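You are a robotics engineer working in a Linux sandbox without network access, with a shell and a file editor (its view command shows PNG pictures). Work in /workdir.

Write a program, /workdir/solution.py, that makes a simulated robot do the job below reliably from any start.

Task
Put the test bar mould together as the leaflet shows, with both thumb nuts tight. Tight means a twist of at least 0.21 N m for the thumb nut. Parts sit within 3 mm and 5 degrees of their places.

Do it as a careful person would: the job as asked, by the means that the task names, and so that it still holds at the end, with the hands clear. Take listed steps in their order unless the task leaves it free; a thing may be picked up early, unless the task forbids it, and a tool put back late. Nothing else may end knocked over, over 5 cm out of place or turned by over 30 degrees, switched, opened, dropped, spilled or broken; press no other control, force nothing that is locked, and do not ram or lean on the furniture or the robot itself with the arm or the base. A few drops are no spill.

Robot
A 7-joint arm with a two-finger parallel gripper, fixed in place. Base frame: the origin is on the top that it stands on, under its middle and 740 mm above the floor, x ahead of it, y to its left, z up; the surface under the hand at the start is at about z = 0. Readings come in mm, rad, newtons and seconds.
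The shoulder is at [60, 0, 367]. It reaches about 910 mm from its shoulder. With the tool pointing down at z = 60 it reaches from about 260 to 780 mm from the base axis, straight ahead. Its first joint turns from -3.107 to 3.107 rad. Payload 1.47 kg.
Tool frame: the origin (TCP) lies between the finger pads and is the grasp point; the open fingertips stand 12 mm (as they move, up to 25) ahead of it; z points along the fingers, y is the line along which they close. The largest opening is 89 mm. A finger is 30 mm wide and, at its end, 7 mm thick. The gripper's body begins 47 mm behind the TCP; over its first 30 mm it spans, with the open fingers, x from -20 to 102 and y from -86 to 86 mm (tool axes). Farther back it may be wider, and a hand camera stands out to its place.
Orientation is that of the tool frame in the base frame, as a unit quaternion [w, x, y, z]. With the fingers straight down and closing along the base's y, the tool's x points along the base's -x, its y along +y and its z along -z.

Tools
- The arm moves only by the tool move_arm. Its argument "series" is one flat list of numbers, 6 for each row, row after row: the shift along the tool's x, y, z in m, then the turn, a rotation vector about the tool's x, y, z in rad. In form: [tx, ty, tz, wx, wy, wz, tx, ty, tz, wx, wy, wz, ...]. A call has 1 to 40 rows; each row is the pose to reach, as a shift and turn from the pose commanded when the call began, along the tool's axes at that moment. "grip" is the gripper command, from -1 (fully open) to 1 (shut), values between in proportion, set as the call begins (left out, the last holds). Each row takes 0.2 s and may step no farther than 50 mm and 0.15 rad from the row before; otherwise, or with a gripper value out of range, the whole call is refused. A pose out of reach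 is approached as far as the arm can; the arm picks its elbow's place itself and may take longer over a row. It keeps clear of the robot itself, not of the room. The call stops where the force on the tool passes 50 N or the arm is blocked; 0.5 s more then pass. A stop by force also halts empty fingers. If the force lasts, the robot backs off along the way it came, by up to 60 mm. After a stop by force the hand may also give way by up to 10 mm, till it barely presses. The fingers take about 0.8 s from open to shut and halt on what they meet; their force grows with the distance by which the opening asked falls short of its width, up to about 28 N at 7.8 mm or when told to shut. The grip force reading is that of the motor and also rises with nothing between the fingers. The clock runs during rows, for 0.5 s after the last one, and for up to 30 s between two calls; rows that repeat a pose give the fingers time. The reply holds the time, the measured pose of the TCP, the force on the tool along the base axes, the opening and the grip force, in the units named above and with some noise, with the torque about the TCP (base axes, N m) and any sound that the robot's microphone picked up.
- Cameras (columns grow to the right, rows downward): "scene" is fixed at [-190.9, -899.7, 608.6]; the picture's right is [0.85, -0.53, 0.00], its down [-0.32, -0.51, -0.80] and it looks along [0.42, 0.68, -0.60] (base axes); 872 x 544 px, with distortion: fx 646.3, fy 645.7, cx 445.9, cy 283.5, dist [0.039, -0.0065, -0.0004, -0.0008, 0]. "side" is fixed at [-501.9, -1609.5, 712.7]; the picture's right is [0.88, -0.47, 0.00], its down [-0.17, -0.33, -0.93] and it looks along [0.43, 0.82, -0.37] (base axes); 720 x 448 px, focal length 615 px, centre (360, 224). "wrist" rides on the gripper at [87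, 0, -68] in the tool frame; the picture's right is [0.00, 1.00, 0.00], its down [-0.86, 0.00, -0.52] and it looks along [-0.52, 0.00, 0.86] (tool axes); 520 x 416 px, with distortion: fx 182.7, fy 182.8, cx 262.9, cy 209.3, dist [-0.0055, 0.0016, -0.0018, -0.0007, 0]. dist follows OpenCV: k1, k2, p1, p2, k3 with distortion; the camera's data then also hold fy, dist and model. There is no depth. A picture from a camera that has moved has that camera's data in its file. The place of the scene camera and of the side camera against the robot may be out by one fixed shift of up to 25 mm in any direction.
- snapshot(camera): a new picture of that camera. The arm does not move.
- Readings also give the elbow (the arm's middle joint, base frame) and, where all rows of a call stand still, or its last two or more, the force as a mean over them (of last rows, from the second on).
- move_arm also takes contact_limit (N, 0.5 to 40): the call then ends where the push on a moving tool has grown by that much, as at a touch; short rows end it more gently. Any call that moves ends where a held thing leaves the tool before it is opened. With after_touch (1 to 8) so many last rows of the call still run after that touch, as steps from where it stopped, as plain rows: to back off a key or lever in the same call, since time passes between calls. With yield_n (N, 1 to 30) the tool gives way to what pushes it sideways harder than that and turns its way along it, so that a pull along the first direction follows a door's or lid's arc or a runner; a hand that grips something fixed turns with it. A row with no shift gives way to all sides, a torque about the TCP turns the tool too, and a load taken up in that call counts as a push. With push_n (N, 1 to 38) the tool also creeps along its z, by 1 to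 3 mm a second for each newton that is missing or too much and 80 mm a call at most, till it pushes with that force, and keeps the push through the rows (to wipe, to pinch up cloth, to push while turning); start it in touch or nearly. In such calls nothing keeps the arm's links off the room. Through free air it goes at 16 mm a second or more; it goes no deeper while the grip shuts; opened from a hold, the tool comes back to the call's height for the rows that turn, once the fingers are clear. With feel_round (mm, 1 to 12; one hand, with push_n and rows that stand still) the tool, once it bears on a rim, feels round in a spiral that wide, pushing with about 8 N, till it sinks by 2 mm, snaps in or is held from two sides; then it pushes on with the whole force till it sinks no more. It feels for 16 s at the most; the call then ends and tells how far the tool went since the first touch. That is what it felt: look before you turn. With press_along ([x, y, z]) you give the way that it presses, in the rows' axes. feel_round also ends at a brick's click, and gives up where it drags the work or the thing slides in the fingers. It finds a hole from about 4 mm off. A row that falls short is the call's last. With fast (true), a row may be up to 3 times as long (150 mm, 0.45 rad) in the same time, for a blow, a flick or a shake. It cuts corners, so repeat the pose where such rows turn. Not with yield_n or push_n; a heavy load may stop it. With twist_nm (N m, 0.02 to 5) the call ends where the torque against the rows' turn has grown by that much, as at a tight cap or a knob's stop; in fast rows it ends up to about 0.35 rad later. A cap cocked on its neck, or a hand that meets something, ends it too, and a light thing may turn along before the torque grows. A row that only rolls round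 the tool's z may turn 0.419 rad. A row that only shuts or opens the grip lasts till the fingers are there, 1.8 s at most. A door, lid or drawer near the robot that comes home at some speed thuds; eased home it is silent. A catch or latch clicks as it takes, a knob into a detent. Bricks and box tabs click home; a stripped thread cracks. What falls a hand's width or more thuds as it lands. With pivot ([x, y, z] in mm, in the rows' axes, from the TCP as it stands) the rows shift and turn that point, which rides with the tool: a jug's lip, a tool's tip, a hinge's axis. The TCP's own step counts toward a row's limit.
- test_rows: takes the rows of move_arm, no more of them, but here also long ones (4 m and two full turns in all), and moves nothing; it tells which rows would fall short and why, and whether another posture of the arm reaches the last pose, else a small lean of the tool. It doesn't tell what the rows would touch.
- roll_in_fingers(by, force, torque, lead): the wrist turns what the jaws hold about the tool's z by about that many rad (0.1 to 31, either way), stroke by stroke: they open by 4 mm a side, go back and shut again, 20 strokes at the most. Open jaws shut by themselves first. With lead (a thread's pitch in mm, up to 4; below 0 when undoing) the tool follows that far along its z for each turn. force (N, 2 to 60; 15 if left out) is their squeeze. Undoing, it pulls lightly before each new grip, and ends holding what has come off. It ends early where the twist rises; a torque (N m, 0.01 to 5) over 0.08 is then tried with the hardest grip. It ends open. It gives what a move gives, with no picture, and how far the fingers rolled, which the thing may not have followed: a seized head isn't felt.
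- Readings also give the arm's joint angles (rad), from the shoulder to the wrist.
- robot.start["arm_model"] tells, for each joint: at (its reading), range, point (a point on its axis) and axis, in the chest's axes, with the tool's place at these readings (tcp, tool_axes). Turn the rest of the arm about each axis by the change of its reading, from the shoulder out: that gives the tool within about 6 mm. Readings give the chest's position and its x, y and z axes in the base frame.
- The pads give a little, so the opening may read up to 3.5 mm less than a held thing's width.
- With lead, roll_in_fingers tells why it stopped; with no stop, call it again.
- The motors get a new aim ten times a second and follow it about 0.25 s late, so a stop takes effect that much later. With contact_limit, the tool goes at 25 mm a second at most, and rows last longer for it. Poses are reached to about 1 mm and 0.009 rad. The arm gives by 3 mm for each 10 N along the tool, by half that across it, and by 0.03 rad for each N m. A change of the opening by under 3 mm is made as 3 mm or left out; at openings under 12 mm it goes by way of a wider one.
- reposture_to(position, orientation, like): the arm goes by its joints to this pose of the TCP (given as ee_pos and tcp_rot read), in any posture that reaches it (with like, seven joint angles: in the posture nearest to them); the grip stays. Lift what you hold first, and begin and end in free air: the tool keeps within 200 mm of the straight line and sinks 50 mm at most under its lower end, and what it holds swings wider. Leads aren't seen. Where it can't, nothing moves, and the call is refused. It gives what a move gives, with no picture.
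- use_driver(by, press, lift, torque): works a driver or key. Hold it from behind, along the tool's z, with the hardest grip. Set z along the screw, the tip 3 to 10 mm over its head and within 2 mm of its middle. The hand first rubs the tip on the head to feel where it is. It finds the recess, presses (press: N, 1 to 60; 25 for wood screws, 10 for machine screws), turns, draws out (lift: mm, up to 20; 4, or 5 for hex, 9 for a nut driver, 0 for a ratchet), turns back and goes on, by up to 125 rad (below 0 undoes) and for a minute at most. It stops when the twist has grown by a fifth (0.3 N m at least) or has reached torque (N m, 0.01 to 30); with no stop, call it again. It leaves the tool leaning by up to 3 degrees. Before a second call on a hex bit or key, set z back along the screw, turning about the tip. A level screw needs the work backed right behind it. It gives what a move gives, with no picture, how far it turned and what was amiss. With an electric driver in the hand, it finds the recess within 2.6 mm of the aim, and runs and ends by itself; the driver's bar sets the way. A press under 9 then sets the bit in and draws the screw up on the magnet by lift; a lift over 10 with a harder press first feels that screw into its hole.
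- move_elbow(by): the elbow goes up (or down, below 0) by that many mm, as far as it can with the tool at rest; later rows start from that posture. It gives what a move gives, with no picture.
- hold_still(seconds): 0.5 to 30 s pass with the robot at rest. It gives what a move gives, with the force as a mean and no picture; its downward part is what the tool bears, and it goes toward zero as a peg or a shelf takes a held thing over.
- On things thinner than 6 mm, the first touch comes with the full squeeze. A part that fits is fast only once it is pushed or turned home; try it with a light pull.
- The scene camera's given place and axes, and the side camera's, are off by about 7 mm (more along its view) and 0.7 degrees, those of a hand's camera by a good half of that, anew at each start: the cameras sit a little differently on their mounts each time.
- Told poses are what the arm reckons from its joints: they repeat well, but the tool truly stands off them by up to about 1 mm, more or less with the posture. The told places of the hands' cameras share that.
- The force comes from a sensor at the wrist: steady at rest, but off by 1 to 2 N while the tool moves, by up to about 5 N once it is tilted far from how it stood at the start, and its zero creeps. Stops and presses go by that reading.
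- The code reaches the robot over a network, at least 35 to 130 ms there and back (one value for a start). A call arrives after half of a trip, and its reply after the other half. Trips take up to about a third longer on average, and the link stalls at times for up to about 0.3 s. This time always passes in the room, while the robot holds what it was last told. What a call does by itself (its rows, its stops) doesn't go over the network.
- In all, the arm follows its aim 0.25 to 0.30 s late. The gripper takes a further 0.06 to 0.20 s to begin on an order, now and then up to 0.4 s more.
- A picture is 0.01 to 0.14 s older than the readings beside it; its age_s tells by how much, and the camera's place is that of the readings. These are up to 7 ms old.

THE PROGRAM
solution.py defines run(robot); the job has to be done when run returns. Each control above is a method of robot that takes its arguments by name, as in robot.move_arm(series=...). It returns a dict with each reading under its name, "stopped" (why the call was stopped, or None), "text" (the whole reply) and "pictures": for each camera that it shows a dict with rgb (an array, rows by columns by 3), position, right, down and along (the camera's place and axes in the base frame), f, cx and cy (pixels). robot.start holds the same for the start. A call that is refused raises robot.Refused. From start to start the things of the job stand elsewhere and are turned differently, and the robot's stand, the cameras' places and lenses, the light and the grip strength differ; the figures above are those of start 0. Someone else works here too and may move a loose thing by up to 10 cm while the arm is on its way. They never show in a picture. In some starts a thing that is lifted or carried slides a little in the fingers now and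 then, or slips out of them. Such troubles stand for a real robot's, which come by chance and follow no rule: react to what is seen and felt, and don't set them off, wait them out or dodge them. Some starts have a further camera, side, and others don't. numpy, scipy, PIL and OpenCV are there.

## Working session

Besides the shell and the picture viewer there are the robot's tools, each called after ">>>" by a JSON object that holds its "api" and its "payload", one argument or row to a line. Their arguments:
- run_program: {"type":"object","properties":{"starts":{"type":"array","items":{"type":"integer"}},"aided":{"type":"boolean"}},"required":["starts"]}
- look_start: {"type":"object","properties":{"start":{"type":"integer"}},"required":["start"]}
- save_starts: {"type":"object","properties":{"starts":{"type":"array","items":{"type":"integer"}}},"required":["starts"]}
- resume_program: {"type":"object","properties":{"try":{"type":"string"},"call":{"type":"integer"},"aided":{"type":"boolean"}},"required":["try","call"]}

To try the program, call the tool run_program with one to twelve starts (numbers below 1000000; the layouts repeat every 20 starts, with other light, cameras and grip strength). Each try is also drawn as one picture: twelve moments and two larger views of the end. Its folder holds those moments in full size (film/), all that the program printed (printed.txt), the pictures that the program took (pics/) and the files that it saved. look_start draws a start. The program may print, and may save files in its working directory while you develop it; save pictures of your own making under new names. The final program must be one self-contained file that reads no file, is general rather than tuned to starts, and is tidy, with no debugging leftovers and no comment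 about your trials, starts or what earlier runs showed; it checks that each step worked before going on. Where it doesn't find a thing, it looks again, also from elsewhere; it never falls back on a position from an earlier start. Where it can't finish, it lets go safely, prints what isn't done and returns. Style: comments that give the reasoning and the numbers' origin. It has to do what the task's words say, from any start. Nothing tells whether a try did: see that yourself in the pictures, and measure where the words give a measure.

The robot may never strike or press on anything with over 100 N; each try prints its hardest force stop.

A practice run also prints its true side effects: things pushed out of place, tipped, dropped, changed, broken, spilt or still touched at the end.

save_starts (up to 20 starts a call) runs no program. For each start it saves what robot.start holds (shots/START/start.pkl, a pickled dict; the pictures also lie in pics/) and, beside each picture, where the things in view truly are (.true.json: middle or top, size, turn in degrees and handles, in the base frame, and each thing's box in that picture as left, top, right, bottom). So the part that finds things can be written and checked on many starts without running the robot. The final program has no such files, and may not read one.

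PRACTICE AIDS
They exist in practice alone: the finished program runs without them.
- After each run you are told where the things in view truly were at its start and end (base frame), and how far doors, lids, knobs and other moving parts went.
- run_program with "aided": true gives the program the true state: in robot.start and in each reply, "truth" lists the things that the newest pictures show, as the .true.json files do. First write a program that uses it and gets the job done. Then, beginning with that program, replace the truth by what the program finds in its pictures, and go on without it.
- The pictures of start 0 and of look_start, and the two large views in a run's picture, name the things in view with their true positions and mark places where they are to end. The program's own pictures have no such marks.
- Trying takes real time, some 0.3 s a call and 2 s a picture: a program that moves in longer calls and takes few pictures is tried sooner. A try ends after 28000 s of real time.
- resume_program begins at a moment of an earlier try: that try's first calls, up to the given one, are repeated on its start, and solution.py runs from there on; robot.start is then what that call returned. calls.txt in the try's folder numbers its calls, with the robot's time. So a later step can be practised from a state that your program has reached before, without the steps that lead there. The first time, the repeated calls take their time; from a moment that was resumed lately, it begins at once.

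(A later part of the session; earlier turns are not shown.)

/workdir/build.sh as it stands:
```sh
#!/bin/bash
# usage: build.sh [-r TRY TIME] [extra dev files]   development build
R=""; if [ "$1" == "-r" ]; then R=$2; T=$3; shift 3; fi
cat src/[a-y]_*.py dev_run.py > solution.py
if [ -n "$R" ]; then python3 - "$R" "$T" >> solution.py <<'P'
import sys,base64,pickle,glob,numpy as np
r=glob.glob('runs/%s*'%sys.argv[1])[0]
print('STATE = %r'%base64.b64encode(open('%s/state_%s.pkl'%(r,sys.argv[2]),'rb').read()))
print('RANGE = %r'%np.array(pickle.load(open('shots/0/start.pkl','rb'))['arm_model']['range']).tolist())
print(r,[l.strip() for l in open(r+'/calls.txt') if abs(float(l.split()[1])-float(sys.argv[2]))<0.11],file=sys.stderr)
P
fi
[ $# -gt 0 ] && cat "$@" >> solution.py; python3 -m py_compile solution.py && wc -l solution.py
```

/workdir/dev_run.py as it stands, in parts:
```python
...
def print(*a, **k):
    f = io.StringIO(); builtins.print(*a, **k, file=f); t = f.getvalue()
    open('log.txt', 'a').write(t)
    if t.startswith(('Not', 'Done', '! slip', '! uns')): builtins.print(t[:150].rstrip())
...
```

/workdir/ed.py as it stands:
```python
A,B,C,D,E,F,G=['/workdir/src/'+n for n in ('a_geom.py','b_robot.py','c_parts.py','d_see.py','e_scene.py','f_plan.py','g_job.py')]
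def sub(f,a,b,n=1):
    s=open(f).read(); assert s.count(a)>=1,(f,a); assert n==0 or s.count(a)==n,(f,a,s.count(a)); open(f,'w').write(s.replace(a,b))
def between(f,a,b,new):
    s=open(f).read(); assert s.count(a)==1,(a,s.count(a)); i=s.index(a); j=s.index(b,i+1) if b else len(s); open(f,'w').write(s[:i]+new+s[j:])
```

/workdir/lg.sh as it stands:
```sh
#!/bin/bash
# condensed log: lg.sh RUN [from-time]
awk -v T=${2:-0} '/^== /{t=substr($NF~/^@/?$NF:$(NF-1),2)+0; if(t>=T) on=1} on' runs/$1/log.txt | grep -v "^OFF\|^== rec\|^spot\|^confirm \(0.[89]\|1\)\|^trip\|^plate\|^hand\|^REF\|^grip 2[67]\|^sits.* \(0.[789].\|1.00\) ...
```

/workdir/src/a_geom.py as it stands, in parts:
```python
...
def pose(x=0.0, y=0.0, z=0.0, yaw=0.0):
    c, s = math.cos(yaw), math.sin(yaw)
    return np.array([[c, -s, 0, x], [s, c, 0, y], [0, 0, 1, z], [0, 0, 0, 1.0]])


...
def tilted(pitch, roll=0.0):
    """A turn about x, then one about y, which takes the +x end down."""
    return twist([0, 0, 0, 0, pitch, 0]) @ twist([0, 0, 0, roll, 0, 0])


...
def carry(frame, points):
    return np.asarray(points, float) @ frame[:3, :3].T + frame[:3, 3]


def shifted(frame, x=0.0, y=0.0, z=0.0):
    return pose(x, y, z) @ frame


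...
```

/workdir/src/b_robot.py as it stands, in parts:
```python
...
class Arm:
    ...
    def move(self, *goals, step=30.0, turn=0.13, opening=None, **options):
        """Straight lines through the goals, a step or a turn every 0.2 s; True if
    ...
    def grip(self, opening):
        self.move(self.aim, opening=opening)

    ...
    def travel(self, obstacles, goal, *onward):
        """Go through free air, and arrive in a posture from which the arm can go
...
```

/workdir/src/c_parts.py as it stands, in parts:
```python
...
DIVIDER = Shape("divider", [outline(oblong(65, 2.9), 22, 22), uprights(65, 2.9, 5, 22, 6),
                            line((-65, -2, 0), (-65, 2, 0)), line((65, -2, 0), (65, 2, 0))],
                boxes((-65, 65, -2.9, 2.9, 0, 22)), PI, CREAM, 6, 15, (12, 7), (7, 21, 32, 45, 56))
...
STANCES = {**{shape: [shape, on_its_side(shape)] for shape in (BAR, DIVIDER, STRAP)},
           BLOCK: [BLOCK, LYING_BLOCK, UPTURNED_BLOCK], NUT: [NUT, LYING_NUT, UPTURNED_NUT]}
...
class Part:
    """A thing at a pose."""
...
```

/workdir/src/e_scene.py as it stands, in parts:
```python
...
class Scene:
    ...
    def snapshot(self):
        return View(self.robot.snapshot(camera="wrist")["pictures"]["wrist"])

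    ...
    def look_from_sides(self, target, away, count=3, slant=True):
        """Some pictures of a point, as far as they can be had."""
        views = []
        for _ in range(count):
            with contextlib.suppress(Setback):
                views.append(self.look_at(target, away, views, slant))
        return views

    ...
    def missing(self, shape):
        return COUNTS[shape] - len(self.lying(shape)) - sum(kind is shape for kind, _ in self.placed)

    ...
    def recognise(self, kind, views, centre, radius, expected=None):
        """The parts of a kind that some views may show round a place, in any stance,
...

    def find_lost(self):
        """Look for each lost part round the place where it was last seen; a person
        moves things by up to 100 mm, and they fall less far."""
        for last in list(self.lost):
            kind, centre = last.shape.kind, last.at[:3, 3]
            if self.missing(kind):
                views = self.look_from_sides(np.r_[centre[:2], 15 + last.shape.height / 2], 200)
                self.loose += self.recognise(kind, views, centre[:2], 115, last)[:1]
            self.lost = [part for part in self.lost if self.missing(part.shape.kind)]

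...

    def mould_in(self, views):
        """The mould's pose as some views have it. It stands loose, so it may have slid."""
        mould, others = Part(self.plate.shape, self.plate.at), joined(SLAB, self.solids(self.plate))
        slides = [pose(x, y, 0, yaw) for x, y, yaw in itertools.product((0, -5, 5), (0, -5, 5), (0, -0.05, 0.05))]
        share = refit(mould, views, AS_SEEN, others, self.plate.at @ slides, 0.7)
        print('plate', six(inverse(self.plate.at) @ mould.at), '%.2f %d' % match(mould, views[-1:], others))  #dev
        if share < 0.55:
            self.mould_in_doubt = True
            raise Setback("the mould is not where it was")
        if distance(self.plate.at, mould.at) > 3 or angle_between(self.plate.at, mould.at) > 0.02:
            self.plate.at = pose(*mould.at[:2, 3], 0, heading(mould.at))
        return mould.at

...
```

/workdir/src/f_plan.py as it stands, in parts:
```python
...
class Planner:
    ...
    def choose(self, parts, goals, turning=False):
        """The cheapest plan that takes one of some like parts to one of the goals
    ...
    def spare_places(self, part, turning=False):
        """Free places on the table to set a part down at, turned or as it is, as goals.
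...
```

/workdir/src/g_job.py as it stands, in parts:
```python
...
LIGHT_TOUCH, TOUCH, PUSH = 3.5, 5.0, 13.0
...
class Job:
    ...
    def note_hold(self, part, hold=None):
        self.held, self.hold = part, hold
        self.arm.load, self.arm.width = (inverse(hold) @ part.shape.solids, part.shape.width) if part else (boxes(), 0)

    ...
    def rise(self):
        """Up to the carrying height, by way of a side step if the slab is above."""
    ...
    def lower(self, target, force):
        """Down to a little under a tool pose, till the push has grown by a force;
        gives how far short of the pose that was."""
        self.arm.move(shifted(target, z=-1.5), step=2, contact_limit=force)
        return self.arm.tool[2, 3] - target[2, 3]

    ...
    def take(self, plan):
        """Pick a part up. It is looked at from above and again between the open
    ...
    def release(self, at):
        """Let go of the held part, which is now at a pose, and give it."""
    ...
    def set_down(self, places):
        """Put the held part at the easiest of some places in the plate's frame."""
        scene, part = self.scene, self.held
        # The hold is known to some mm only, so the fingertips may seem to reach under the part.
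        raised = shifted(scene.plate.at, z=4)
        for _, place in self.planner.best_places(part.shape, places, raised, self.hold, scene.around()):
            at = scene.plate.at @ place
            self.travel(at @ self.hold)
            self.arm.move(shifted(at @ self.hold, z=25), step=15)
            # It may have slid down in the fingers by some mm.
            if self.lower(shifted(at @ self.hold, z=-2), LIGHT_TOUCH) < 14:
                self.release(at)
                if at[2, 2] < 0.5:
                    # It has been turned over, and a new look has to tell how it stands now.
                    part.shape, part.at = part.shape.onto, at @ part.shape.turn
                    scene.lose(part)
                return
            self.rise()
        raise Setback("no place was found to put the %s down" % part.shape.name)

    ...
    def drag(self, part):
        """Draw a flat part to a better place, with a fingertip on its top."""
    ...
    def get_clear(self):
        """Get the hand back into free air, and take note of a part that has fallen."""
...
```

```bash
cd /workdir && grep "^   above\|^   held\|^   open\|^   later\|^   risen\|^lower" runs/035_start36/log.txt | cut -c1-150 | tail -n +7; grep -n "on end\|on its side" runs/034_start3[25]/log.txt runs/033*/log.txt runs/032*/log.txt | grep plan | cut -c1-170
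```

```text
   above (383.2,266.5,88.6|-44.0) [-0.6  0.7 -0.3] [0. 0. 0.] [([401.0, 249.0, 89.0], -33.0, 90)]
lower 2.5 [2.49 0.00 -0.18|0.001 -0.002 -0.002] [0.01 0.00 0.07|0.001 -0.002 -0.002] stopped in row 15: the force on the tool changed by as much as wa
   held (383.5,266.5,64.7|-43.7) [-0.3  0.5  0.6] [-0.04 -0.02  0.  ] [([401.0, 249.0, 65.0], -28.0, 90)]
   open (383.5,266.5,64.6|-43.7) [-0.4  0.6  0. ] [-0.02 -0.01  0.  ] [([402.0, 249.0, 65.0], -44.0, 90)]
   later (383.5,266.5,64.6|-43.7) [-0.4  0.6  0. ] [-0.02 -0.01  0.  ] [([402.0, 249.0, 65.0], -44.0, 90)]
   risen (383.6,266.0,198.6|-43.6) [-0.5  0.4 -0.3] [-0.05 -0.05  0.01] [([402.0, 249.0, 65.0], -44.0, 90)]
runs/034_start32/log.txt:114:plan 4.9 divider on its side (361.4,-381.6,0.0|-174.7) [-20.51 -0.00 -27.34|-0.157 -0.000 -3.138] (173.8,-168.8,65.0|46.0) 0
runs/034_start32/log.txt:123:plan 1.4 divider on end (77.0,-425.7,0.0|92.4) [-19.37 0.00 -75.95|0.000 1.000 0.000] (127.7,-211.6,11.0|46.0) 0
runs/034_start35/log.txt:62:plan 4.5 divider on its side (331.7,-196.3,15.0|148.4) [-20.51 -0.00 -27.34|-0.157 -0.000 -3.138] (222.6,-86.5,65.0|-51.6) 0
runs/034_start35/log.txt:69:plan 1.3 divider on end (149.4,-374.3,0.0|131.9) [-19.37 0.00 -75.95|0.000 1.000 0.000] (178.8,-42.6,11.0|-51.6) 0
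runs/033_start16/log.txt:2:plan 1.7 divider on its side (304.5,273.7,0.0|-179.6) [-11.25 0.00 -27.11|0.000 1.000 0.000] (-226.6,132.5,65.0|-80.8) 0
runs/033_start16/log.txt:10:plan 4.9 divider on its side (321.4,-174.2,18.2|174.5) [11.67 0.00 -28.74|0.000 0.850 0.000] (-226.6,157.5,65.0|-80.8) 0
runs/032_start15/log.txt:105:plan 1.9 divider on its side (381.0,-168.8,0.0|105.8) [-11.25 0.00 -27.11|0.000 1.000 0.000] (221.4,60.6,65.0|-109.0) 0
runs/032_start15/log.txt:113:plan 2.8 divider on its side (244.8,-425.6,2.1|-61.5) [-8.33 0.00 -28.74|0.000 0.850 0.000] (221.4,60.6,65.0|-109.0) 0
runs/032_start15/log.txt:121:plan 2.3 divider on its side (258.1,-420.3,0.0|120.0) [-2.49 -0.00 -30.11|-0.883 -0.000 -3.015] (224.4,57.5,65.0|-109.0) 0
runs/032_start16/log.txt:80:plan 6.9 divider on its side (218.4,-130.6,18.9|-80.1) [-44.02 0.00 -30.10|0.000 -0.500 0.000] (-201.6,160.5,-0.0|-179.8) 0
runs/032_start16/log.txt:85:plan 6.0 divider on its side (217.5,-126.1,18.9|99.6) [31.92 -0.00 -30.00|-0.701 -0.000 -3.062] (-198.6,160.6,65.0|-80.8) 0
runs/032_start16/log.txt:90:plan 5.6 divider on its side (217.6,-124.2,18.9|99.6) [29.51 -0.00 -30.11|-0.883 -0.000 -3.015] (-198.6,160.6,65.0|-80.8) 0
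runs/032_start16/log.txt:92:Trying again: the divider on its side lies differently than planned for
runs/032_start16/log.txt:94:plan 9.3 divider on its side (218.4,-130.1,18.9|99.6) [32.23 -0.00 -31.00|-0.701 -0.000 -3.062] (-198.6,160.6,65.0|-80.8) 0
runs/032_start16/log.txt:145:plan 2.8 divider on its side (301.6,44.2,29.4|-90.4) [-8.33 0.00 -28.74|0.000 0.850 0.000] (-226.6,157.5,65.0|-80.8) 0
runs/032_start16/log.txt:152:plan 1.7 divider on its side (398.8,322.8,0.0|-89.9) [-11.25 0.00 -27.11|0.000 1.000 0.000] (-226.6,157.5,65.0|-80.8) 0
runs/032_start16/log.txt:158:plan 1.8 divider on its side (390.9,323.0,0.0|-95.3) [-11.25 0.00 -27.11|0.000 1.000 0.000] (-226.6,157.5,65.0|-80.8) 0
runs/032_start16/log.txt:166:plan 1.7 divider on its side (329.5,274.9,0.0|179.8) [-11.25 0.00 -27.11|0.000 1.000 0.000] (-226.6,132.5,65.0|-80.8) 0
runs/032_start16/log.txt:174:plan 1.7 divider on its side (305.7,273.6,0.0|-179.5) [-11.25 0.00 -27.11|0.000 1.000 0.000] (-226.6,132.5,65.0|-80.8) 0
runs/032_start16/log.txt:179:plan 1.7 divider on its side (304.5,273.7,0.0|-179.6) [-11.25 0.00 -27.11|0.000 1.000 0.000] (-226.6,132.5,65.0|-80.8) 0
runs/032_start16/log.txt:185:plan 1.7 divider on its side (305.9,274.1,0.0|-179.9) [-11.25 0.00 -27.11|0.000 1.000 0.000] (-226.6,132.5,65.0|-80.8) 0
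runs/032_start16/log.txt:193:plan 2.2 divider on its side (500.7,280.9,0.0|-7.9) [-11.25 0.00 -27.11|0.000 1.000 0.000] (-226.7,182.5,65.0|-80.8) 0
runs/032_start16/log.txt:201:plan 1.6 divider on its side (355.5,239.7,0.0|-178.2) [-11.25 0.00 -27.11|0.000 1.000 0.000] (-226.6,132.5,65.0|-80.8) 0
runs/032_start16/log.txt:207:plan 1.9 divider on its side (370.6,347.5,0.0|-89.8) [-11.25 0.00 -27.11|0.000 1.000 0.000] (-226.6,157.5,65.0|-80.8) 0
runs/032_start16/log.txt:213:plan 0.7 divider on end (402.0,273.9,0.0|-91.2) [-19.37 0.00 -75.95|0.000 1.000 0.000] (-180.5,114.6,11.0|-80.8) 0
runs/032_start16/log.txt:235:plan 2.0 divider on its side (314.6,225.5,0.0|-141.8) [-11.25 0.00 -27.11|0.000 1.000 0.000] (-226.6,132.5,65.0|-80.8) 0
runs/032_start16/log.txt:241:plan 1.7 divider on its side (305.3,273.5,0.0|-179.7) [-11.25 0.00 -27.11|0.000 1.000 0.000] (-226.6,132.5,65.0|-80.8) 0
runs/032_start16/log.txt:249:plan 1.9 divider on its side (262.0,159.4,43.0|176.0) [-11.25 0.00 -27.11|0.000 1.000 0.000] (-201.6,157.5,65.0|-80.8) 0
runs/032_start9/log.txt:114:plan 3.7 divider on its side (244.1,-163.2,30.4|105.2) [-28.33 0.00 -28.74|0.000 0.850 0.000] (-350.0,157.4,65.0|-166.1) 0
runs/032_start9/log.txt:123:plan 1.7 divider on its side (326.9,200.0,0.0|179.1) [-11.25 0.00 -27.11|0.000 1.000 0.000] (-350.0,157.4,65.0|-166.1) 0
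runs/032_start9/log.txt:131:plan 2.3 divider on its side (327.1,199.7,0.0|179.1) [-31.25 0.00 -27.11|0.000 1.000 0.000] (-350.0,157.4,65.0|-166.1) 0
runs/032_start9/log.txt:140:plan 0.7 divider on end (401.4,199.3,0.0|-93.1) [-19.37 0.00 -75.95|0.000 1.000 0.000] (-303.9,114.5,11.0|-166.1) 0
runs/032_start9/log.txt:169:plan 2.8 divider on its side (286.1,-341.7,0.0|110.2) [-18.33 0.00 -28.74|0.000 0.850 0.000] (197.1,111.1,65.0|-166.1) 0
runs/032_start9/log.txt:176:plan 2.7 divider on its side (350.7,-389.8,0.0|-89.8) [-11.25 0.00 -27.11|0.000 1.000 0.000] (197.1,111.1,65.0|-166.1) 0
runs/032_start9/log.txt:182:plan 6.1 divider on its side (256.5,-259.4,42.7|-177.4) [-11.65 0.00 -28.11|0.000 1.000 0.000] (197.1,111.1,65.0|-166.1) 0
```

```bash
cd /workdir && cat > dev_stand.py <<'E'

def tru(job):
    r = job.robot.snapshot(camera='scene')
    return [t for t in r['truth'] if 'divider strip' in t['name'] and t.get('tilt', 0) > 45][0]
def run(robot):
    job = Job(robot); arm, sc, pl = job.arm, job.scene, job.planner; FLAT = STANCES[DIVIDER][1]; sc.lost = []; n = 0
    for trial in range(36):
        try:
            t = tru(job); sc.loose = [p for p in sc.loose if not isinstance(p.shape, Tipped)]; sc.lost = []
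            part = Part(FLAT, pose(*t['centre'][:2], 0, math.radians(t['yaw']))); sc.loose.append(part); arm.grip(FLAT.opening)
            plan = pl.choose([part], pl.spare_places(part, True), True)
            if not plan: job.drag(part); continue
            job.take(plan); at = sc.plate.at @ plan.goal; job.travel(at @ job.hold); arm.move(shifted(at @ job.hold, z=25), step=15); hold = job.hold
            V = n % 5; n += 1
            for rep in range(3):
                job.lower(shifted(at @ hold, z=-2), LIGHT_TOUCH); f = arm.force[2]
                if V in (2, 3): arm.move(shifted(arm.aim, z=0.8))
                if V == 4: arm.move(shifted(arm.aim, z=-1.5))
                y0 = tru(job)['yaw']; job.note_hold(None)
                if V in (1, 3, 4): arm.grip(arm.opening + 1.2); o = arm.opening
                else: o = 0
                arm.grip(FLAT.opening); job.robot.hold_still(seconds=1); t = tru(job); fwd = math.degrees(math.atan2(arm.aim[1, 2], arm.aim[0, 2]))
                d = (np.array(t['centre'][:2]) - at[:2, 3]) @ arm.aim[:2, 2]
                print('TRIAL V%d rep%d lean %d o %.1f' % (V, rep, (y0 - fwd + 180) % 360 - 180, o), 'STANDS' if t['centre'][2] > 60 else 'FELL', '%.0f' % d)
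                if t['centre'][2] < 60: break
                arm.grip(0)
                if rep < 2: arm.move(shifted(arm.aim, z=6))
            else:
                arm.move(arm.aim @ tilted(-0.12)); arm.grip(FLAT.opening)
            job.rise()
        except (Setback, robot.Refused) as e:
            print('TA', e); job.note_hold(None); arm.grip(35); job.get_clear()
E
./build.sh -r 034_start36 346.5 dev_stand.py
```

```text
2218 solution.pyruns/034_start36 ['219 346.5 s move_arm']
```

>>> {"api": "resume_program", "payload": {
  "try": "034_start36",
  "call": 219,
  "aided": true
}}

```text
start 36: the program ran to its end; ended at 2024 s after 1374 calls; force stops 0; side effects: none; picture: runs/036_start36/film.png
truly, at the start (base frame, mm): slotted end bar middle [186.0, 210.0, 11.0], turned -100.0 degrees; clamp strap middle [244.0, 368.0, 5.0], turned -84.0 degrees; slotted end bar middle [173.0, 302.0, 11.0], turned -87.0 degrees; clamp strap middle [125.0, 461.0, 5.0], turned -80.0 degrees; divider strip middle [208.0, -174.0, 23.0], turned -80.0 degrees; divider strip middle [239.0, -168.0, 23.0], turned -80.0 degrees; divider strip middle [271.0, -163.0, 23.0], turned -80.0 degrees; divider strip middle [302.0, -157.0, 23.0], turned -80.0 degrees; divider strip middle [334.0, -151.0, 23.0], turned -80.0 degrees; stop block middle [75.0, -310.0, 19.0], turned -69.0 degrees; stop block middle [302.0, -260.0, 19.0], turned -110.0 degrees; stop block middle [196.0, -326.0, 19.0], turned -114.0 degrees; thumb nut middle [139.0, -250.0, 9.0], turned -84.0 degrees; thumb nut middle [143.0, -376.0, 9.0], turned -71.0 degrees; mould base plate middle [240.0, 50.0, 33.0], turned -90.0 degrees; leaflet middle [571.0, -70.0, 133.0], turned -98.0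 degrees
truly, at the end (base frame, mm): slotted end bar middle [239.0, -27.0, 29.0], turned -90.0 degrees; clamp strap middle [244.0, 368.0, 5.0], turned -84.0 degrees; slotted end bar middle [240.0, 128.0, 29.0], turned 90.0 degrees; clamp strap middle [125.0, 461.0, 5.0], turned -80.0 degrees; divider strip middle [208.0, -174.0, 23.0], turned -80.0 degrees; divider strip middle [214.0, 50.0, 29.0], turned 90.0 degrees; divider strip middle [454.0, 199.0, 3.0], turned -44.0 degrees; divider strip middle [302.0, -157.0, 23.0], turned -80.0 degrees; divider strip middle [188.0, 51.0, 29.0], turned 90.0 degrees; stop block middle [75.0, -310.0, 19.0], turned -69.0 degrees; stop block middle [302.0, -260.0, 19.0], turned -110.0 degrees; stop block middle [196.0, -326.0, 19.0], turned -114.0 degrees; thumb nut middle [139.0, -250.0, 9.0], turned -84.0 degrees; thumb nut middle [143.0, -376.0, 9.0], turned -71.0 degrees; mould base plate middle [240.0, 50.0, 33.0], turned -90.0 degrees; leaflet middle [571.0, -70.0, 133.0], turned -98.0 degrees
! slip? move_arm 792.6 [366. 284.  27.] [366. 284.  84.] 0.0 []
! slip? move_arm 994.6 [383. 267.  72.] [383. 267.  71.] 0.0 []
! slip? move_arm 1457.8 [383. 267.  88.] [384. 266.  86.] 0.0 []
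```

```bash
cd /workdir && grep "^TRIAL\|^TA" runs/036_start36/log.txt | sed 's/TRIAL //' | sort -s -k1,1 | tr '\n' ';' | cut -c1-4000
```

```text
TA the part has left the fingers;TA the part has left the fingers;TA a part is no longer where it was;V0 rep0 lean -163 o 0.0 FELL 70;V0 rep0 lean -27 o 0.0 STANDS -2;V0 rep1 lean -71 o 0.0 FELL -39;V0 rep0 lean 170 o 0.0 STANDS -2;V0 rep1 lean 8 o 0.0 FELL 73;V0 rep0 lean 4 o 0.0 FELL 70;V0 rep0 lean 85 o 0.0 FELL -37;V0 rep0 lean -40 o 0.0 STANDS -1;V0 rep1 lean -66 o 0.0 FELL -37;V0 rep0 lean 162 o 0.0 FELL 71;V1 rep0 lean 26 o 22.7 STANDS -1;V1 rep1 lean 50 o 22.7 STANDS -0;V1 rep2 lean -109 o 22.7 FELL -37;V1 rep0 lean -176 o 22.7 FELL -37;V1 rep0 lean 2 o 22.7 FELL -35;V1 rep0 lean -133 o 22.7 FELL 69;V1 rep0 lean -24 o 22.7 FELL 68;V1 rep0 lean -75 o 22.7 FELL -39;V2 rep0 lean -99 o 0.0 FELL 72;V2 rep0 lean 171 o 0.0 FELL 69;V2 rep0 lean -81 o 0.0 FELL -38;V2 rep0 lean -156 o 0.0 STANDS -2;V2 rep1 lean 59 o 0.0 STANDS -2;V2 rep2 lean 58 o 0.0 FELL 69;V2 rep0 lean -18 o 0.0 STANDS -1;V2 rep1 lean 101 o 0.0 FELL 72;V2 rep0 lean 166 o 0.0 STANDS -3;V2 rep1 lean -125 o 0.0 FELL 69;V3 rep0 lean -25 o 22.7 STANDS -1;V3 rep1 lean 122 o 22.7 FELL 70;V3 rep0 lean -145 o 22.7 STANDS -1;V3 rep1 lean 47 o 22.7 STANDS -1;V3 rep2 lean 59 o 22.7 FELL 70;V3 rep0 lean 115 o 22.7 STANDS -3;V3 rep1 lean 108 o 22.7 FELL 68;V3 rep0 lean 61 o 22.7 STANDS -2;V3 rep1 lean 98 o 22.7 FELL 71;V3 rep0 lean 108 o 22.7 STANDS -3;V3 rep1 lean 100 o 22.7 STANDS -2;V3 rep2 lean -114 o 22.7 FELL 70;V3 rep0 lean -106 o 22.7 FELL 71;V4 rep0 lean -121 o 22.7 FELL 69;V4 rep0 lean 25 o 22.7 FELL -35;V4 rep0 lean -178 o 22.7 FELL 70;V4 rep0 lean 172 o 22.7 FELL 73;V4 rep0 lean -177 o 22.7 FELL -37;
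```

```bash
cd /workdir && python3 - <<'E'
from ed import *
f='dev_stand.py'
sub(f,"V = n % 5; n += 1","V = n % 4; n += 1; H, GAP, BACK = [(0.8, 1.2, 0.02), (2.5, 1.2, 0), (2.5, 1.2, 0.02), (0.8, 0.4, 0.01)][V]")
sub(f,"""                if V in (2, 3): arm.move(shifted(arm.aim, z=0.8))
                if V == 4: arm.move(shifted(arm.aim, z=-1.5))
""","""                arm.move(shifted(arm.aim, z=H) @ tilted(BACK))
""")
sub(f,"""                if V in (1, 3, 4): arm.grip(arm.opening + 1.2); o = arm.opening
                else: o = 0
""","""                arm.grip(arm.opening + GAP); o = arm.opening
""")
sub(f,"""                arm.grip(0)
                if rep < 2""","""                arm.move(shifted(arm.aim @ tilted(-BACK), z=-H)); arm.grip(0)
                if rep < 2""")
E
./build.sh -r 034_start36 346.5 dev_stand.py
```

```text
2216 solution.pyruns/034_start36 ['219 346.5 s move_arm']
```

>>> {"api": "resume_program", "payload": {
  "try": "034_start36",
  "call": 219,
  "aided": true
}}

```text
start 36: the program ran to its end; ended at 2024 s after 1386 calls; force stops 0; side effects: none; picture: runs/037_start36/film.png
truly, at the start (base frame, mm): slotted end bar middle [186.0, 210.0, 11.0], turned -100.0 degrees; clamp strap middle [244.0, 368.0, 5.0], turned -84.0 degrees; slotted end bar middle [173.0, 302.0, 11.0], turned -87.0 degrees; clamp strap middle [125.0, 461.0, 5.0], turned -80.0 degrees; divider strip middle [208.0, -174.0, 23.0], turned -80.0 degrees; divider strip middle [239.0, -168.0, 23.0], turned -80.0 degrees; divider strip middle [271.0, -163.0, 23.0], turned -80.0 degrees; divider strip middle [302.0, -157.0, 23.0], turned -80.0 degrees; divider strip middle [334.0, -151.0, 23.0], turned -80.0 degrees; stop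 block middle [75.0, -310.0, 19.0], turned -69.0 degrees; stop block middle [302.0, -260.0, 19.0], turned -110.0 degrees; stop block middle [196.0, -326.0, 19.0], turned -114.0 degrees; thumb nut middle [139.0, -250.0, 9.0], turned -84.0 degrees; thumb nut middle [143.0, -376.0, 9.0], turned -71.0 degrees; mould base plate middle [240.0, 50.0, 33.0], turned -90.0 degrees; leaflet middle [571.0, -70.0, 133.0], turned -98.0 degrees
truly, at the end (base frame, mm): slotted end bar middle [239.0, -27.0, 29.0], turned -90.0 degrees; clamp strap middle [244.0, 368.0, 5.0], turned -84.0 degrees; slotted end bar middle [240.0, 128.0, 29.0], turned 90.0 degrees; clamp strap middle [125.0, 461.0, 5.0], turned -80.0 degrees; divider strip middle [208.0, -174.0, 23.0], turned -80.0 degrees; divider strip middle [214.0, 50.0, 29.0], turned 90.0 degrees; divider strip middle [370.0, 280.0, 4.0], turned 135.0 degrees; divider strip middle [302.0, -157.0, 23.0], turned -80.0 degrees; divider strip middle [188.0, 51.0, 29.0], turned 90.0 degrees; stop block middle [75.0, -310.0, 19.0], turned -69.0 degrees; stop block middle [302.0, -260.0, 19.0], turned -110.0 degrees; stop block middle [196.0, -326.0, 19.0], turned -114.0 degrees; thumb nut middle [139.0, -250.0, 9.0], turned -84.0 degrees; thumb nut middle [143.0, -376.0, 9.0], turned -71.0 degrees; mould base plate middle [240.0, 50.0, 33.0], turned -90.0 degrees; leaflet middle [571.0, -70.0, 133.0], turned -98.0 degrees
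! slip? reposture_to 1241.2 [342. 234.  79.] [351. 234.  87.] 0.0 []
! slip? move_arm 1631.8 [383. 267.  71.] [383. 267.  71.] 0.0 []
! slip? move_arm 1680.4 [383. 267. 150.] [384. 266.  88.] 0.0 []
! slip? move_arm 1978.5 [370. 279.  28.] [370. 279.  84.] 0.0 []
```

```bash
cd /workdir; grep "^TRIAL\|^TA" runs/037_start36/log.txt | sed 's/TRIAL //; s/ o 2.\..//; s/lean //; s/rep//' | sort -s -k1,1 | tr '\n' ';' | cut -c1-4000
```

```text
TA the part has left the fingers;TA the part has left the fingers;TA the part has left the fingers;V0 0 -173 FELL -38;V0 0 13 FELL -37;V0 0 -180 FELL -34;V0 0 -179 FELL -38;V0 0 -163 FELL -38;V0 0 -177 FELL -38;V0 0 13 STANDS -1;V0 1 0 STANDS 1;V0 2 -157 o 0.0 FELL 63;V0 0 -175 FELL -37;V1 0 1 FELL -37;V1 0 -65 FELL 69;V1 0 112 STANDS -2;V1 1 97 STANDS -2;V1 2 -92 STANDS -2;V1 0 107 FELL 69;V1 0 149 STANDS -3;V1 1 94 FELL -37;V1 0 147 STANDS -2;V1 1 91 STANDS -2;V1 2 98 STANDS -1;V1 0 143 STANDS -2;V1 1 -107 FELL 70;V1 0 -179 FELL -37;V2 0 -171 STANDS -2;V2 1 175 STANDS -2;V2 2 36 o 0.0 FELL 40;V2 0 13 STANDS 1;V2 1 -144 o 0.0 FELL 47;V2 0 -179 FELL 72;V2 0 -172 STANDS 1;V2 1 32 o 0.0 FELL 34;V2 0 -179 FELL -37;V2 0 -178 FELL -37;V2 0 -173 FELL -38;V3 0 -168 FELL 70;V3 0 39 STANDS -2;V3 1 20 FELL -38;V3 0 15 FELL -37;V3 0 -177 FELL -39;V3 0 4 FELL -36;V3 0 19 STANDS -2;V3 1 -174 o 0.0 FELL 67;V3 0 -31 FELL 69;
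```

```bash
cd /workdir && cat > p4.py <<'E'
from ed import *
sub(G,"""< 14:
                self.release(at)
""","""< 14:
                # A tall part topples if it is pressed down, or if the fingers snap off it.
                self.arm.move(shifted(self.arm.aim, z=1.5))
                self.arm.grip(self.arm.opening + 1.2)
                self.release(at)
""")
between(E,"    def find_lost(self):","    def mould_in(self, views):",'''    def add_found(self, parts):
        self.loose += parts[:1]
        self.lost = [part for part in self.lost if self.missing(part.shape.kind)]

    def search(self, shape):
        """Look for each lost part round the place where it was last seen: a person moves
        things by up to 100 mm, and they mostly fall less far. Those of a shape that are
        still missing are sought all over the table, and then looked at closely."""
        for last in list(self.lost):
            kind, centre = last.shape.kind, last.at[:3, 3]
            if self.missing(kind):
                views = self.look_from_sides(np.r_[centre[:2], 15 + last.shape.height / 2], 200)
                self.add_found(self.recognise(kind, views, centre[:2], 115, last))
        for x in (0, -350, 350):
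            if self.missing(shape):
                centre = carry(self.plate.at, [x, 0, 0])
                views = self.look_from_sides(centre, 300)
                for guess in self.recognise(shape, views, centre[:2], 300)[:1]:
                    close = self.look_from_sides(guess.at[:3, 3], 200)
                    self.add_found(self.recognise(shape, close, guess.at[:2, 3], 60, guess))

''')
E
python3 p4.py && grep -n "find_lost" src/*.py *.py | head; ./build.sh dev_drop.py
```

```text
p4.py:10:between(E,"    def find_lost(self):","    def mould_in(self, views):",'''    def add_found(self, parts):
solution.py:1430:    def find_lost(self):
solution.py:1443:        self.find_lost()
2209 solution.py
```

>>> {"api": "run_program", "payload": {
  "starts": [29,38,39,25],
  "aided": true
}}

```text
start 29: the program ran to its end; ended at 2109 s after 1308 calls; force stops 0; side effects: mould nut0 on the floor; picture: runs/038_start29/film.png
truly, at the start (base frame, mm): slotted end bar middle [225.0, 16.0, 11.0], turned -78.0 degrees; clamp strap middle [201.0, 165.0, 5.0], turned -92.0 degrees; slotted end bar middle [267.0, 99.0, 11.0], turned -95.0 degrees; clamp strap middle [195.0, 273.0, 5.0], turned -72.0 degrees; divider strip middle [105.0, -347.0, 23.0], turned -101.0 degrees; divider strip middle [137.0, -353.0, 23.0], turned -101.0 degrees; divider strip middle [168.0, -359.0, 23.0], turned -101.0 degrees; divider strip middle [200.0, -365.0, 23.0], turned -101.0 degrees; divider strip middle [231.0, -371.0, 23.0], turned -101.0 degrees; stop block middle [238.0, -547.0, 19.0], turned -109.0 degrees; stop block middle [181.0, -476.0, 19.0], turned -77.0 degrees; stop block middle [352.0, -477.0, 19.0], turned -70.0 degrees; thumb nut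 middle [167.0, -603.0, 9.0], turned -61.0 degrees; thumb nut middle [298.0, -608.0, 9.0], turned -89.0 degrees; divider holder middle [168.0, -359.0, 10.0], turned -101.0 degrees; mould base plate middle [240.0, -150.0, 33.0], turned -90.0 degrees
truly, at the end (base frame, mm): slotted end bar middle [241.0, -73.0, 29.0], turned 90.0 degrees; clamp strap middle [239.0, -73.0, 45.0], turned -90.0 degrees; slotted end bar middle [240.0, -228.0, 29.0], turned -90.0 degrees; clamp strap middle [240.0, -227.0, 45.0], turned 90.0 degrees; divider strip middle [188.0, -151.0, 29.0], turned -90.0 degrees; divider strip middle [214.0, -150.0, 29.0], turned -90.0 degrees; divider strip middle [241.0, -151.0, 29.0], turned -90.0 degrees; divider strip middle [266.0, -151.0, 29.0], turned 90.0 degrees; divider strip middle [293.0, -151.0, 29.0], turned 90.0 degrees; stop block middle [227.0, -166.0, 37.0], turned -90.0 degrees; stop block middle [253.0, -141.0, 37.0], turned -90.0 degrees; stop block middle [201.0, -191.0, 37.0], turned -90.0 degrees; thumb nut middle [654.0, -2052.0, -728.0], turned 35.0 degrees; thumb nut middle [240.0, -227.0, 59.0], turned -156.0 degrees; divider holder middle [168.0, -359.0, 10.0], turned -101.0 degrees
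! slip? move_arm 900.9 [ 205. -565.  123.] [ 205. -566.  122.] 40.9 ['heard: thud, thud, thud, thud']
Not done: the thumb nuts (it went wrong twelve times).

start 38: the program ran to its end; ended at 3440 s after 2190 calls; force stops 0; side effects: none; picture: runs/038_start38/film.png
truly, at the start (base frame, mm): slotted end bar middle [235.0, -92.0, 11.0], turned -96.0 degrees; clamp strap middle [264.0, 77.0, 5.0], turned -95.0 degrees; slotted end bar middle [285.0, 9.0, 11.0], turned -94.0 degrees; clamp strap middle [234.0, 144.0, 5.0], turned -86.0 degrees; divider strip middle [136.0, -499.0, 23.0], turned -79.0 degrees; divider strip middle [168.0, -493.0, 23.0], turned -79.0 degrees; divider strip middle [199.0, -486.0, 23.0], turned -79.0 degrees; divider strip middle [230.0, -480.0, 23.0], turned -79.0 degrees; divider strip middle [262.0, -473.0, 23.0], turned -79.0 degrees; stop block middle [153.0, -601.0, 19.0], turned -89.0 degrees; stop block middle [236.0, -637.0, 19.0], turned -117.0 degrees; stop block middle [193.0, -630.0, 19.0], turned -112.0 degrees; thumb nut middle [179.0, -687.0, 9.0], turned -80.0 degrees; thumb nut middle [377.0, -561.0, 9.0], turned -86.0 degrees; divider holder middle [199.0, -486.0, 10.0], turned -79.0 degrees; mould base plate middle [240.0, -250.0, 33.0], turned -90.0 degrees
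truly, at the end (base frame, mm): 
! slip? move_arm 2454.7 [ 178. -558.  146.] [ 178. -558.  146.] 32.3 ['heard: thud']
Done.

start 39: the program ran to its end; ended at 2932 s after 1851 calls; force stops 0; side effects: none; picture: runs/038_start39/film.png
truly, at the start (base frame, mm): slotted end bar middle [636.0, -307.0, 11.0], turned 147.0 degrees; clamp strap middle [785.0, -387.0, 5.0], turned 134.0 degrees; slotted end bar middle [777.0, -284.0, 11.0], turned 120.0 degrees; clamp strap middle [654.0, -540.0, 5.0], turned 104.0 degrees; divider strip middle [395.0, 57.0, 23.0], turned 155.0 degrees; divider strip middle [382.0, 28.0, 23.0], turned 155.0 degrees; divider strip middle [369.0, -1.0, 23.0], turned 155.0 degrees; divider strip middle [355.0, -30.0, 23.0], turned 155.0 degrees; divider strip middle [342.0, -59.0, 23.0], turned 155.0 degrees; stop block middle [429.0, 129.0, 19.0], turned 160.0 degrees; stop block middle [205.0, 46.0, 19.0], turned 147.0 degrees; stop block middle [288.0, -107.0, 19.0], turned 117.0 degrees; thumb nut middle [229.0, 163.0, 9.0], turned 136.0 degrees; thumb nut middle [293.0, 174.0, 9.0], turned 108.0 degrees; divider holder middle [369.0, -1.0, 10.0], turned 155.0 degrees; mould base plate middle [502.0, -205.0, 33.0], turned 135.0 degrees
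truly, at the end (base frame, mm): slotted end bar middle [447.0, -150.0, 29.0], turned 135.0 degrees; clamp strap middle [557.0, -260.0, 45.0], turned -45.0 degrees; slotted end bar middle [557.0, -260.0, 29.0], turned -45.0 degrees; clamp strap middle [448.0, -150.0, 45.0], turned 135.0 degrees; divider strip middle [539.0, -168.0, 29.0], turned 135.0 degrees; divider strip middle [520.0, -187.0, 29.0], turned 135.0 degrees; divider strip middle [503.0, -206.0, 29.0], turned -45.0 degrees; divider strip middle [483.0, -224.0, 29.0], turned -45.0 degrees; divider strip middle [466.0, -243.0, 29.0], turned 135.0 degrees; stop block middle [500.0, -222.0, 37.0], turned -45.0 degrees; stop block middle [501.0, -150.0, 37.0], turned 135.0 degrees; stop block middle [501.0, -186.0, 37.0], turned 45.0 degrees; thumb nut middle [448.0, -151.0, 59.0], turned -126.0 degrees; thumb nut middle [403.0, 223.0, 12.0], turned 107.0 degrees; divider holder middle [369.0, -1.0, 10.0], turned 155.0 degrees; mould base plate middle [502.0, -205.0, 33.0], turned 135.0 degrees
! slip? move_arm 597.0 [488.  39. 140.] [488.  39. 140.] 32.5 ['heard: thud']
Not done: the thumb nuts (it went wrong twelve times).

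start 25: the program ran to its end; ended at 2635 s after 1662 calls; force stops 0; side effects: none; picture: runs/038_start25/film.png
truly, at the start (base frame, mm): slotted end bar middle [692.0, -320.0, 11.0], turned -180.0 degrees; clamp strap middle [758.0, -130.0, 5.0], turned 150.0 degrees; slotted end bar middle [775.0, -309.0, 11.0], turned -173.0 degrees; clamp strap middle [870.0, -105.0, 5.0], turned 162.0 degrees; divider strip middle [322.0, -263.0, 23.0], turned -164.0 degrees; divider strip middle [331.0, -294.0, 23.0], turned -164.0 degrees; divider strip middle [340.0, -325.0, 23.0], turned -164.0 degrees; divider strip middle [348.0, -355.0, 23.0], turned -164.0 degrees; divider strip middle [357.0, -386.0, 23.0], turned -164.0 degrees; stop block middle [185.0, -157.0, 19.0], turned -176.0 degrees; stop block middle [281.0, -157.0, 19.0], turned -169.0 degrees; stop block middle [192.0, -231.0, 19.0], turned 173.0 degrees; thumb nut middle [93.0, -315.0, 9.0], turned -156.0 degrees; thumb nut middle [118.0, -237.0, 9.0], turned 158.0 degrees; divider holder middle [340.0, -325.0, 10.0], turned -164.0 degrees; mould base plate middle [550.0, -240.0, 33.0], turned 180.0 degrees
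truly, at the end (base frame, mm): slotted end bar middle [473.0, -241.0, 29.0], turned -180.0 degrees; clamp strap middle [474.0, -241.0, 45.0], turned -180.0 degrees; slotted end bar middle [628.0, -240.0, 29.0], turned 0.0 degrees; clamp strap middle [628.0, -240.0, 45.0], turned -180.0 degrees; divider strip middle [550.0, -292.0, 29.0], turned -180.0 degrees; divider strip middle [550.0, -215.0, 29.0], turned -180.0 degrees; divider strip middle [550.0, -266.0, 29.0], turned 0.0 degrees; divider strip middle [551.0, -240.0, 29.0], turned 0.0 degrees; divider strip middle [551.0, -188.0, 29.0], turned 0.0 degrees; stop block middle [561.0, -253.0, 37.0], turned -180.0 degrees; stop block middle [536.0, -227.0, 37.0], turned 0.0 degrees; stop block middle [510.0, -202.0, 37.0], turned 0.0 degrees; thumb nut middle [77.0, -486.0, 12.0], turned -163.0 degrees; thumb nut middle [473.0, -240.0, 59.0], turned 157.0 degrees; divider holder middle [340.0, -324.0, 10.0], turned -164.0 degrees
! slip? move_arm 1079.1 [ 430. -292.  158.] [ 430. -293.  158.] 32.4 ['heard: thud']
! slip? reposture_to 1784.7 [ 202. -383.   94.] [ 177. -394.  107.] 0.0 []
Not done: the thumb nuts (it went wrong twelve times).
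```

```bash
cd /workdir; for s in 29 38 39 25; do echo "#### $s"; grep "^== \(thumb\|clamp\|stop\|divider\|end\)\|^inject\|^Trying" runs/038_start$s/log.txt | sed 's/Trying again: //; s/in plate.*//; s/^== //' | cut -c1-52 | uniq -c | awk '{$1=($1>1?$1"x":""); print}' | tr '\n' ';' | cut -c1-2200; echo; done
```

```text
#### 29
 end bar @56.6; end bar @117.0; divider @173.8; divider @215.1; divider @253.1; divider @296.1; divider @343.4; stop block @399.9; inject stop block [0 0] [ 232. -218. 96.]; the part has left the fingers; stop block @610.5; stop block @648.5; clamp strap @702.6; inject clamp strap [0 0] [270. 204. 85.]; the part has left the fingers; clamp strap @789.9; inject clamp strap [0 0] [285. 80. 86.]; the part has left the fingers; thumb nut @877.5; inject thumb nut [0.61 0.48] [ 225. -572. 101.]; the part has left the fingers; thumb nut @1131.5;12x no thumb nut was found;

#### 38
 end bar @53.9; end bar @118.5; divider @183.7; divider @221.6; inject divider [0. 0.61] [ 259. -373. 90.]; the part has left the fingers; divider @320.3; inject divider [0 0] [ 221. -447. 88.]; the part has left the fingers; no way was found to take the divider; no place was found to put the divider on its side do; no way was found to take the divider; divider @2336.9; divider @2378.0; stop block @2439.0; inject stop block [0 0] [ 178. -558. 93.]; the part has left the fingers; stop block @2526.6; stop block @2560.1; inject stop block [0 0] [ 268. -269. 85.]; the part has left the fingers; clamp strap @2650.9; inject clamp strap [0 0] [ 322. -143. 89.]; the part has left the fingers; clamp strap @2729.7; inject clamp strap [0 0] [ 253. -220. 86.]; the part has left the fingers; no clamp strap was found; thumb nut @3049.8; inject thumb nut [0.19 0.46] [ 273. -302. 95.]; the part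 has left the fingers; thumb nut @3283.9;

#### 39
 end bar @52.6; end bar @108.4; divider @159.6; inject divider [ 0. -0.55] [ 373. -106. 90.]; the part has left the fingers; divider @402.3; divider @443.6; divider @489.8; divider @528.9; stop block @580.7; inject stop block [0 0] [487. 40. 87.]; the part has left the fingers; stop block @719.4; stop block @748.5; clamp strap @792.1; clamp strap @876.3; a part is no longer where it was; thumb nut @1025.0; inject thumb nut [0 0] [382. 137. 92.]; the part has left the fingers;2x the thumb nut does not sit in its place; a part is no longer where it was; thumb nut @1868.5;3x no thumb nut was found; a part is no longer where it was;8x no thumb nut was found;

#### 25
 end bar @56.9; inject end bar [0 0] [ 521. -249. 86.]; the part has left the fingers; end bar @177.9; divider @241.3; divider @278.1; divider @313.2; inject divider [0 0] [ 449. -341. 84.]; the part has left the fingers; divider @705.9; divider @748.9; inject divider [0 0] [ 520. -308. 89.]; the part has left the fingers; stop block @993.1; stop block @1028.5; stop block @1059.2; inject stop block [0 0] [ 436. -292. 103.]; the part has left the fingers; clamp strap @1239.5; clamp strap @1270.9; thumb nut @1378.2; inject thumb nut [ 0.19 -0.45] [ 430. -351. 96.]; the part has left the fingers; thumb nut @1587.4; a part is no longer where it was; no thumb nut was found; the part has left the fingers;8x no thumb nut was found; a part is no longer where it was;
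```

```bash
cd /workdir && W=170 ./lg.sh 038_start39 1025 | grep -v "^down\|^roll\|^grip.*roll\|^stroke" | head -64
```

```text
== thumb nut @1025.0 
plan 2.2 thumb nut (292.0,174.7,-0.0|30.0) [1.84 0 -32.78|0 -0.150 0] (77.0,0.0,56.0|-150.0) 0
inject thumb nut [0 0] [382. 137.  92.] in plate [ 326. -157.]
TA: the part has left the fingers
== setback @1047.1 
! dropped thumb nut [381. 136.  92.]
recognise thumb nut [381. 136.] 3 []
  true [([403, 223, 12], 107, 47)] found []
recognise thumb nut [ 502. -205.] 3 []
  true [([403, 223, 12], 107, 47)] found []
recognise thumb nut [ 750. -452.] 3 []
  true [([403, 223, 12], 107, 47)] found []
recognise thumb nut [254.  42.] 3 []
  true [([403, 223, 12], 107, 47)] found []
plan 2.2 thumb nut (227.4,163.7,-0.0|40.0) [1.84 0 -32.78|0 -0.150 0] (77.0,0.0,56.0|-150.0) 0
confirm 0.79 38 [-0.45 -1.13 0.00|-0 0 0] 1
sits thumb nut [0.05 0.29 0.20|0 -0.001 0] 0.42
sits thumb nut [-0.79 -0.91 3.48|0.002 -0.167 0] 0.50
TA: the thumb nut does not sit in its place
== setback @1167.8 
recognise thumb nut [381. 136.] 3 []
  true [([403, 223, 12], 107, 47)] found []
recognise thumb nut [ 502. -205.] 3 []
  true [([403, 223, 12], 107, 47)] found []
recognise thumb nut [ 750. -452.] 3 []
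  true [([403, 223, 12], 107, 47)] found []
recognise thumb nut [254.  42.] 3 []
  true [([403, 223, 12], 107, 47)] found []
plan 2.1 thumb nut (449.0,-150.9,59.4|-45.0) [0 0 -30.82|0 0 0] (77.0,0.0,56.0|-120.0) 0
confirm 0.69 39 [1.34 1.10 0.00|-0 0 -0] 1
confirm 0.57 40 [-1.08 -0.12 -0.45|-0 0 -0] 1
sits thumb nut [-0.54 0.80 8.60|-0 -0.081 -0] 0.59
sits thumb nut [0.47 0.49 -1.15|-0.001 0.003 0] 0.28
TA: the thumb nut does not sit in its place
== setback @1281.5 
recognise thumb nut [381. 136.] 3 []
  true [([418, -168, 59], 53, 180), ([403, 223, 12], 107, 47)] found []
recognise thumb nut [ 502. -205.] 3 [('18', 'umb nut', '0.84', '[417.00 -166.64 49.12|-0 0 0.362]')]
  true [([418, -168, 59], 53, 180), ([403, 223, 12], 107, 47)] found [ 417. -167.   55.]
recognise thumb nut [ 417. -167.] 3 [('32', 'umb nut', '0.88', '[417.46 -166.64 49.47|-0 0 0.182]'), ('11', 'umb nut', '0.83', '[417.97 -166.42 44.72|0.089 0.071 -2.211]'
  true [([418, -168, 59], 53, 180), ([403, 223, 12], 107, 47)] found [ 417. -167.   55.]
plan 2.1 thumb nut (447.0,-150.7,54.6|14.8) [0 0 -30.82|0 0 0] (77.0,0.0,56.0|-120.0) 0
confirm 0.27 40 [0.35 -0.95 -0.00|0 -0 -0] 2
lost thumb nut (447.0,-150.7,54.6|14.8) 0.27 40
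TA: a part is no longer where it was
== setback @1345.4 
recognise thumb nut [ 447. -151.] 3 []
  true [([403, 223, 12], 107, 47)] found []
recognise thumb nut [ 502. -205.] 3 []
  true [([403, 223, 12], 107, 47)] found []
recognise thumb nut [ 750. -452.] 3 []
  true [([403, 223, 12], 107, 47)] found []
recognise thumb nut [254.  42.] 3 []
  true [([403, 223, 12], 107, 47)] found []
plan 4.8 upturned thumb nut (417.5,-166.6,49.5|-139.6) [-16.87 0 -27.31|0 1.120 0] (116.6,-185.5,13.5|72.3) 0
confirm 0.75 41 [0.84 0.39 0.00|0 -0 -0] 1
recognise thumb nut [ 447. -151.] 3 []
  true [([549, 3, 13], -178, 90), ([403, 223, 12], 107, 47)] found []
recognise thumb nut [550.   0.] 3 [('37', 'its rim', '0.83', '[548.92 3.49 -0.72|-0 -0 -1.542]')]
  true [([549, 3, 13], -178, 90), ([403, 223, 12], 107, 47)] found [549.   6.  14.]
recognise thumb nut [ 502. -205.] 3 []
  true [([403, 223, 12], 107, 47)] found []
recognise thumb nut [ 750. -452.] 3 []
  true [([403, 223, 12], 107, 47)] found []
```

```bash
cd /workdir && W=170 ./lg.sh 038_start25 1378 | grep -v "^down\|^roll\|^grip.*roll\|^stroke" | head -48
```

```text
== thumb nut @1378.2 
plan 2.1 thumb nut (92.1,-315.5,0.0|19.8) [0 0 -30.82|0 0 0] (77.0,0.0,56.0|60.0) 0
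grip 28.1 [-0.3 -0.8  0. ] [1.03 -0.49 -0.06|0.001 -0 -0.003]
inject thumb nut [ 0.19 -0.45] [ 430. -351.   96.] in plate [120. 111.]
TA: the part has left the fingers
== setback @1409.5 
! dropped thumb nut [ 442. -345.   94.]
recognise thumb nut [ 442. -345.] 3 [('13', 'umb nut', '0.84', '[333.64 -328.24 8.97|0.694 -0.084 -2.289]')]
  true [([526, -471, 9], 0, 180)] found [ 329. -329.   16.]
plan 2.3 thumb nut (117.3,-237.1,-0.0|-59.9) [1.84 0 -32.78|0 -0.150 0] (77.0,0.0,56.0|150.0) 0
== tighten @1471.7 
== thumb nut @1587.4 
plan 4.9 thumb nut (333.6,-328.2,8.5|-165.5) [-4.01 0 -34.97|0 0.500 0] (-77.0,0.0,56.0|30.0) 0
confirm 0 42 [0 0 -0.00|-0 0 0] 1
lost thumb nut (333.6,-328.2,8.5|-165.5) 0 42
TA: a part is no longer where it was
== setback @1591.8 
recognise thumb nut [ 334. -328.] 3 []
  true [([526, -471, 9], 0, 180)] found []
recognise thumb nut [ 550. -240.] 3 []
  true [([526, -471, 9], 0, 180)] found []
recognise thumb nut [ 900. -239.] 3 []
  true [([526, -471, 9], 0, 180)] found []
recognise thumb nut [ 200. -241.] 3 []
  true [([526, -471, 9], 0, 180)] found []
TA: no thumb nut was found
== setback @1682.9 
recognise thumb nut [ 334. -328.] 3 []
  true [([526, -471, 9], 0, 180)] found []
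recognise thumb nut [ 550. -240.] 3 [('11', 'umb nut', '0.97', '[521.73 -464.20 1.75|-0 -0 0.243]'), ('11', 'its rim', '0.86', '[524.61 -467.92 -0.26|-0 -0 -0.858]')]
  true [([526, -471, 9], 0, 180)] found [ 522. -464.    9.]
recognise thumb nut [ 522. -464.] 3 [('30', 'umb nut', '0.89', '[526.90 -471.53 -0.17|0 -0 1.021]')]
  true [([526, -471, 9], 0, 180)] found [ 527. -472.    6.]
plan 1.9 upturned thumb nut (526.9,-471.5,0.0|-91.5) [-16.99 0 -27.03|0 1.000 0] (366.2,159.4,13.5|89.2) 0
! slip? reposture_to 1784.7 [ 202. -383.   94.] [ 177. -394.  107.] 0.0 []
TA: the part has left the fingers
== setback @1784.7 
! dropped upturned thumb nut [ 201. -389.   88.]
recognise thumb nut [ 201. -389.] 3 []
  true [([77, -486, 12], -163, 47)] found []
recognise thumb nut [ 550. -240.] 3 []
  true [([77, -486, 12], -163, 47)] found []
recognise thumb nut [ 900. -239.] 3 []
  true [([77, -486, 12], -163, 47)] found []
recognise thumb nut [ 200. -241.] 3 []
  true [([77, -486, 12], -163, 47)] found []
TA: no thumb nut was found
== setback @1876.2 
```

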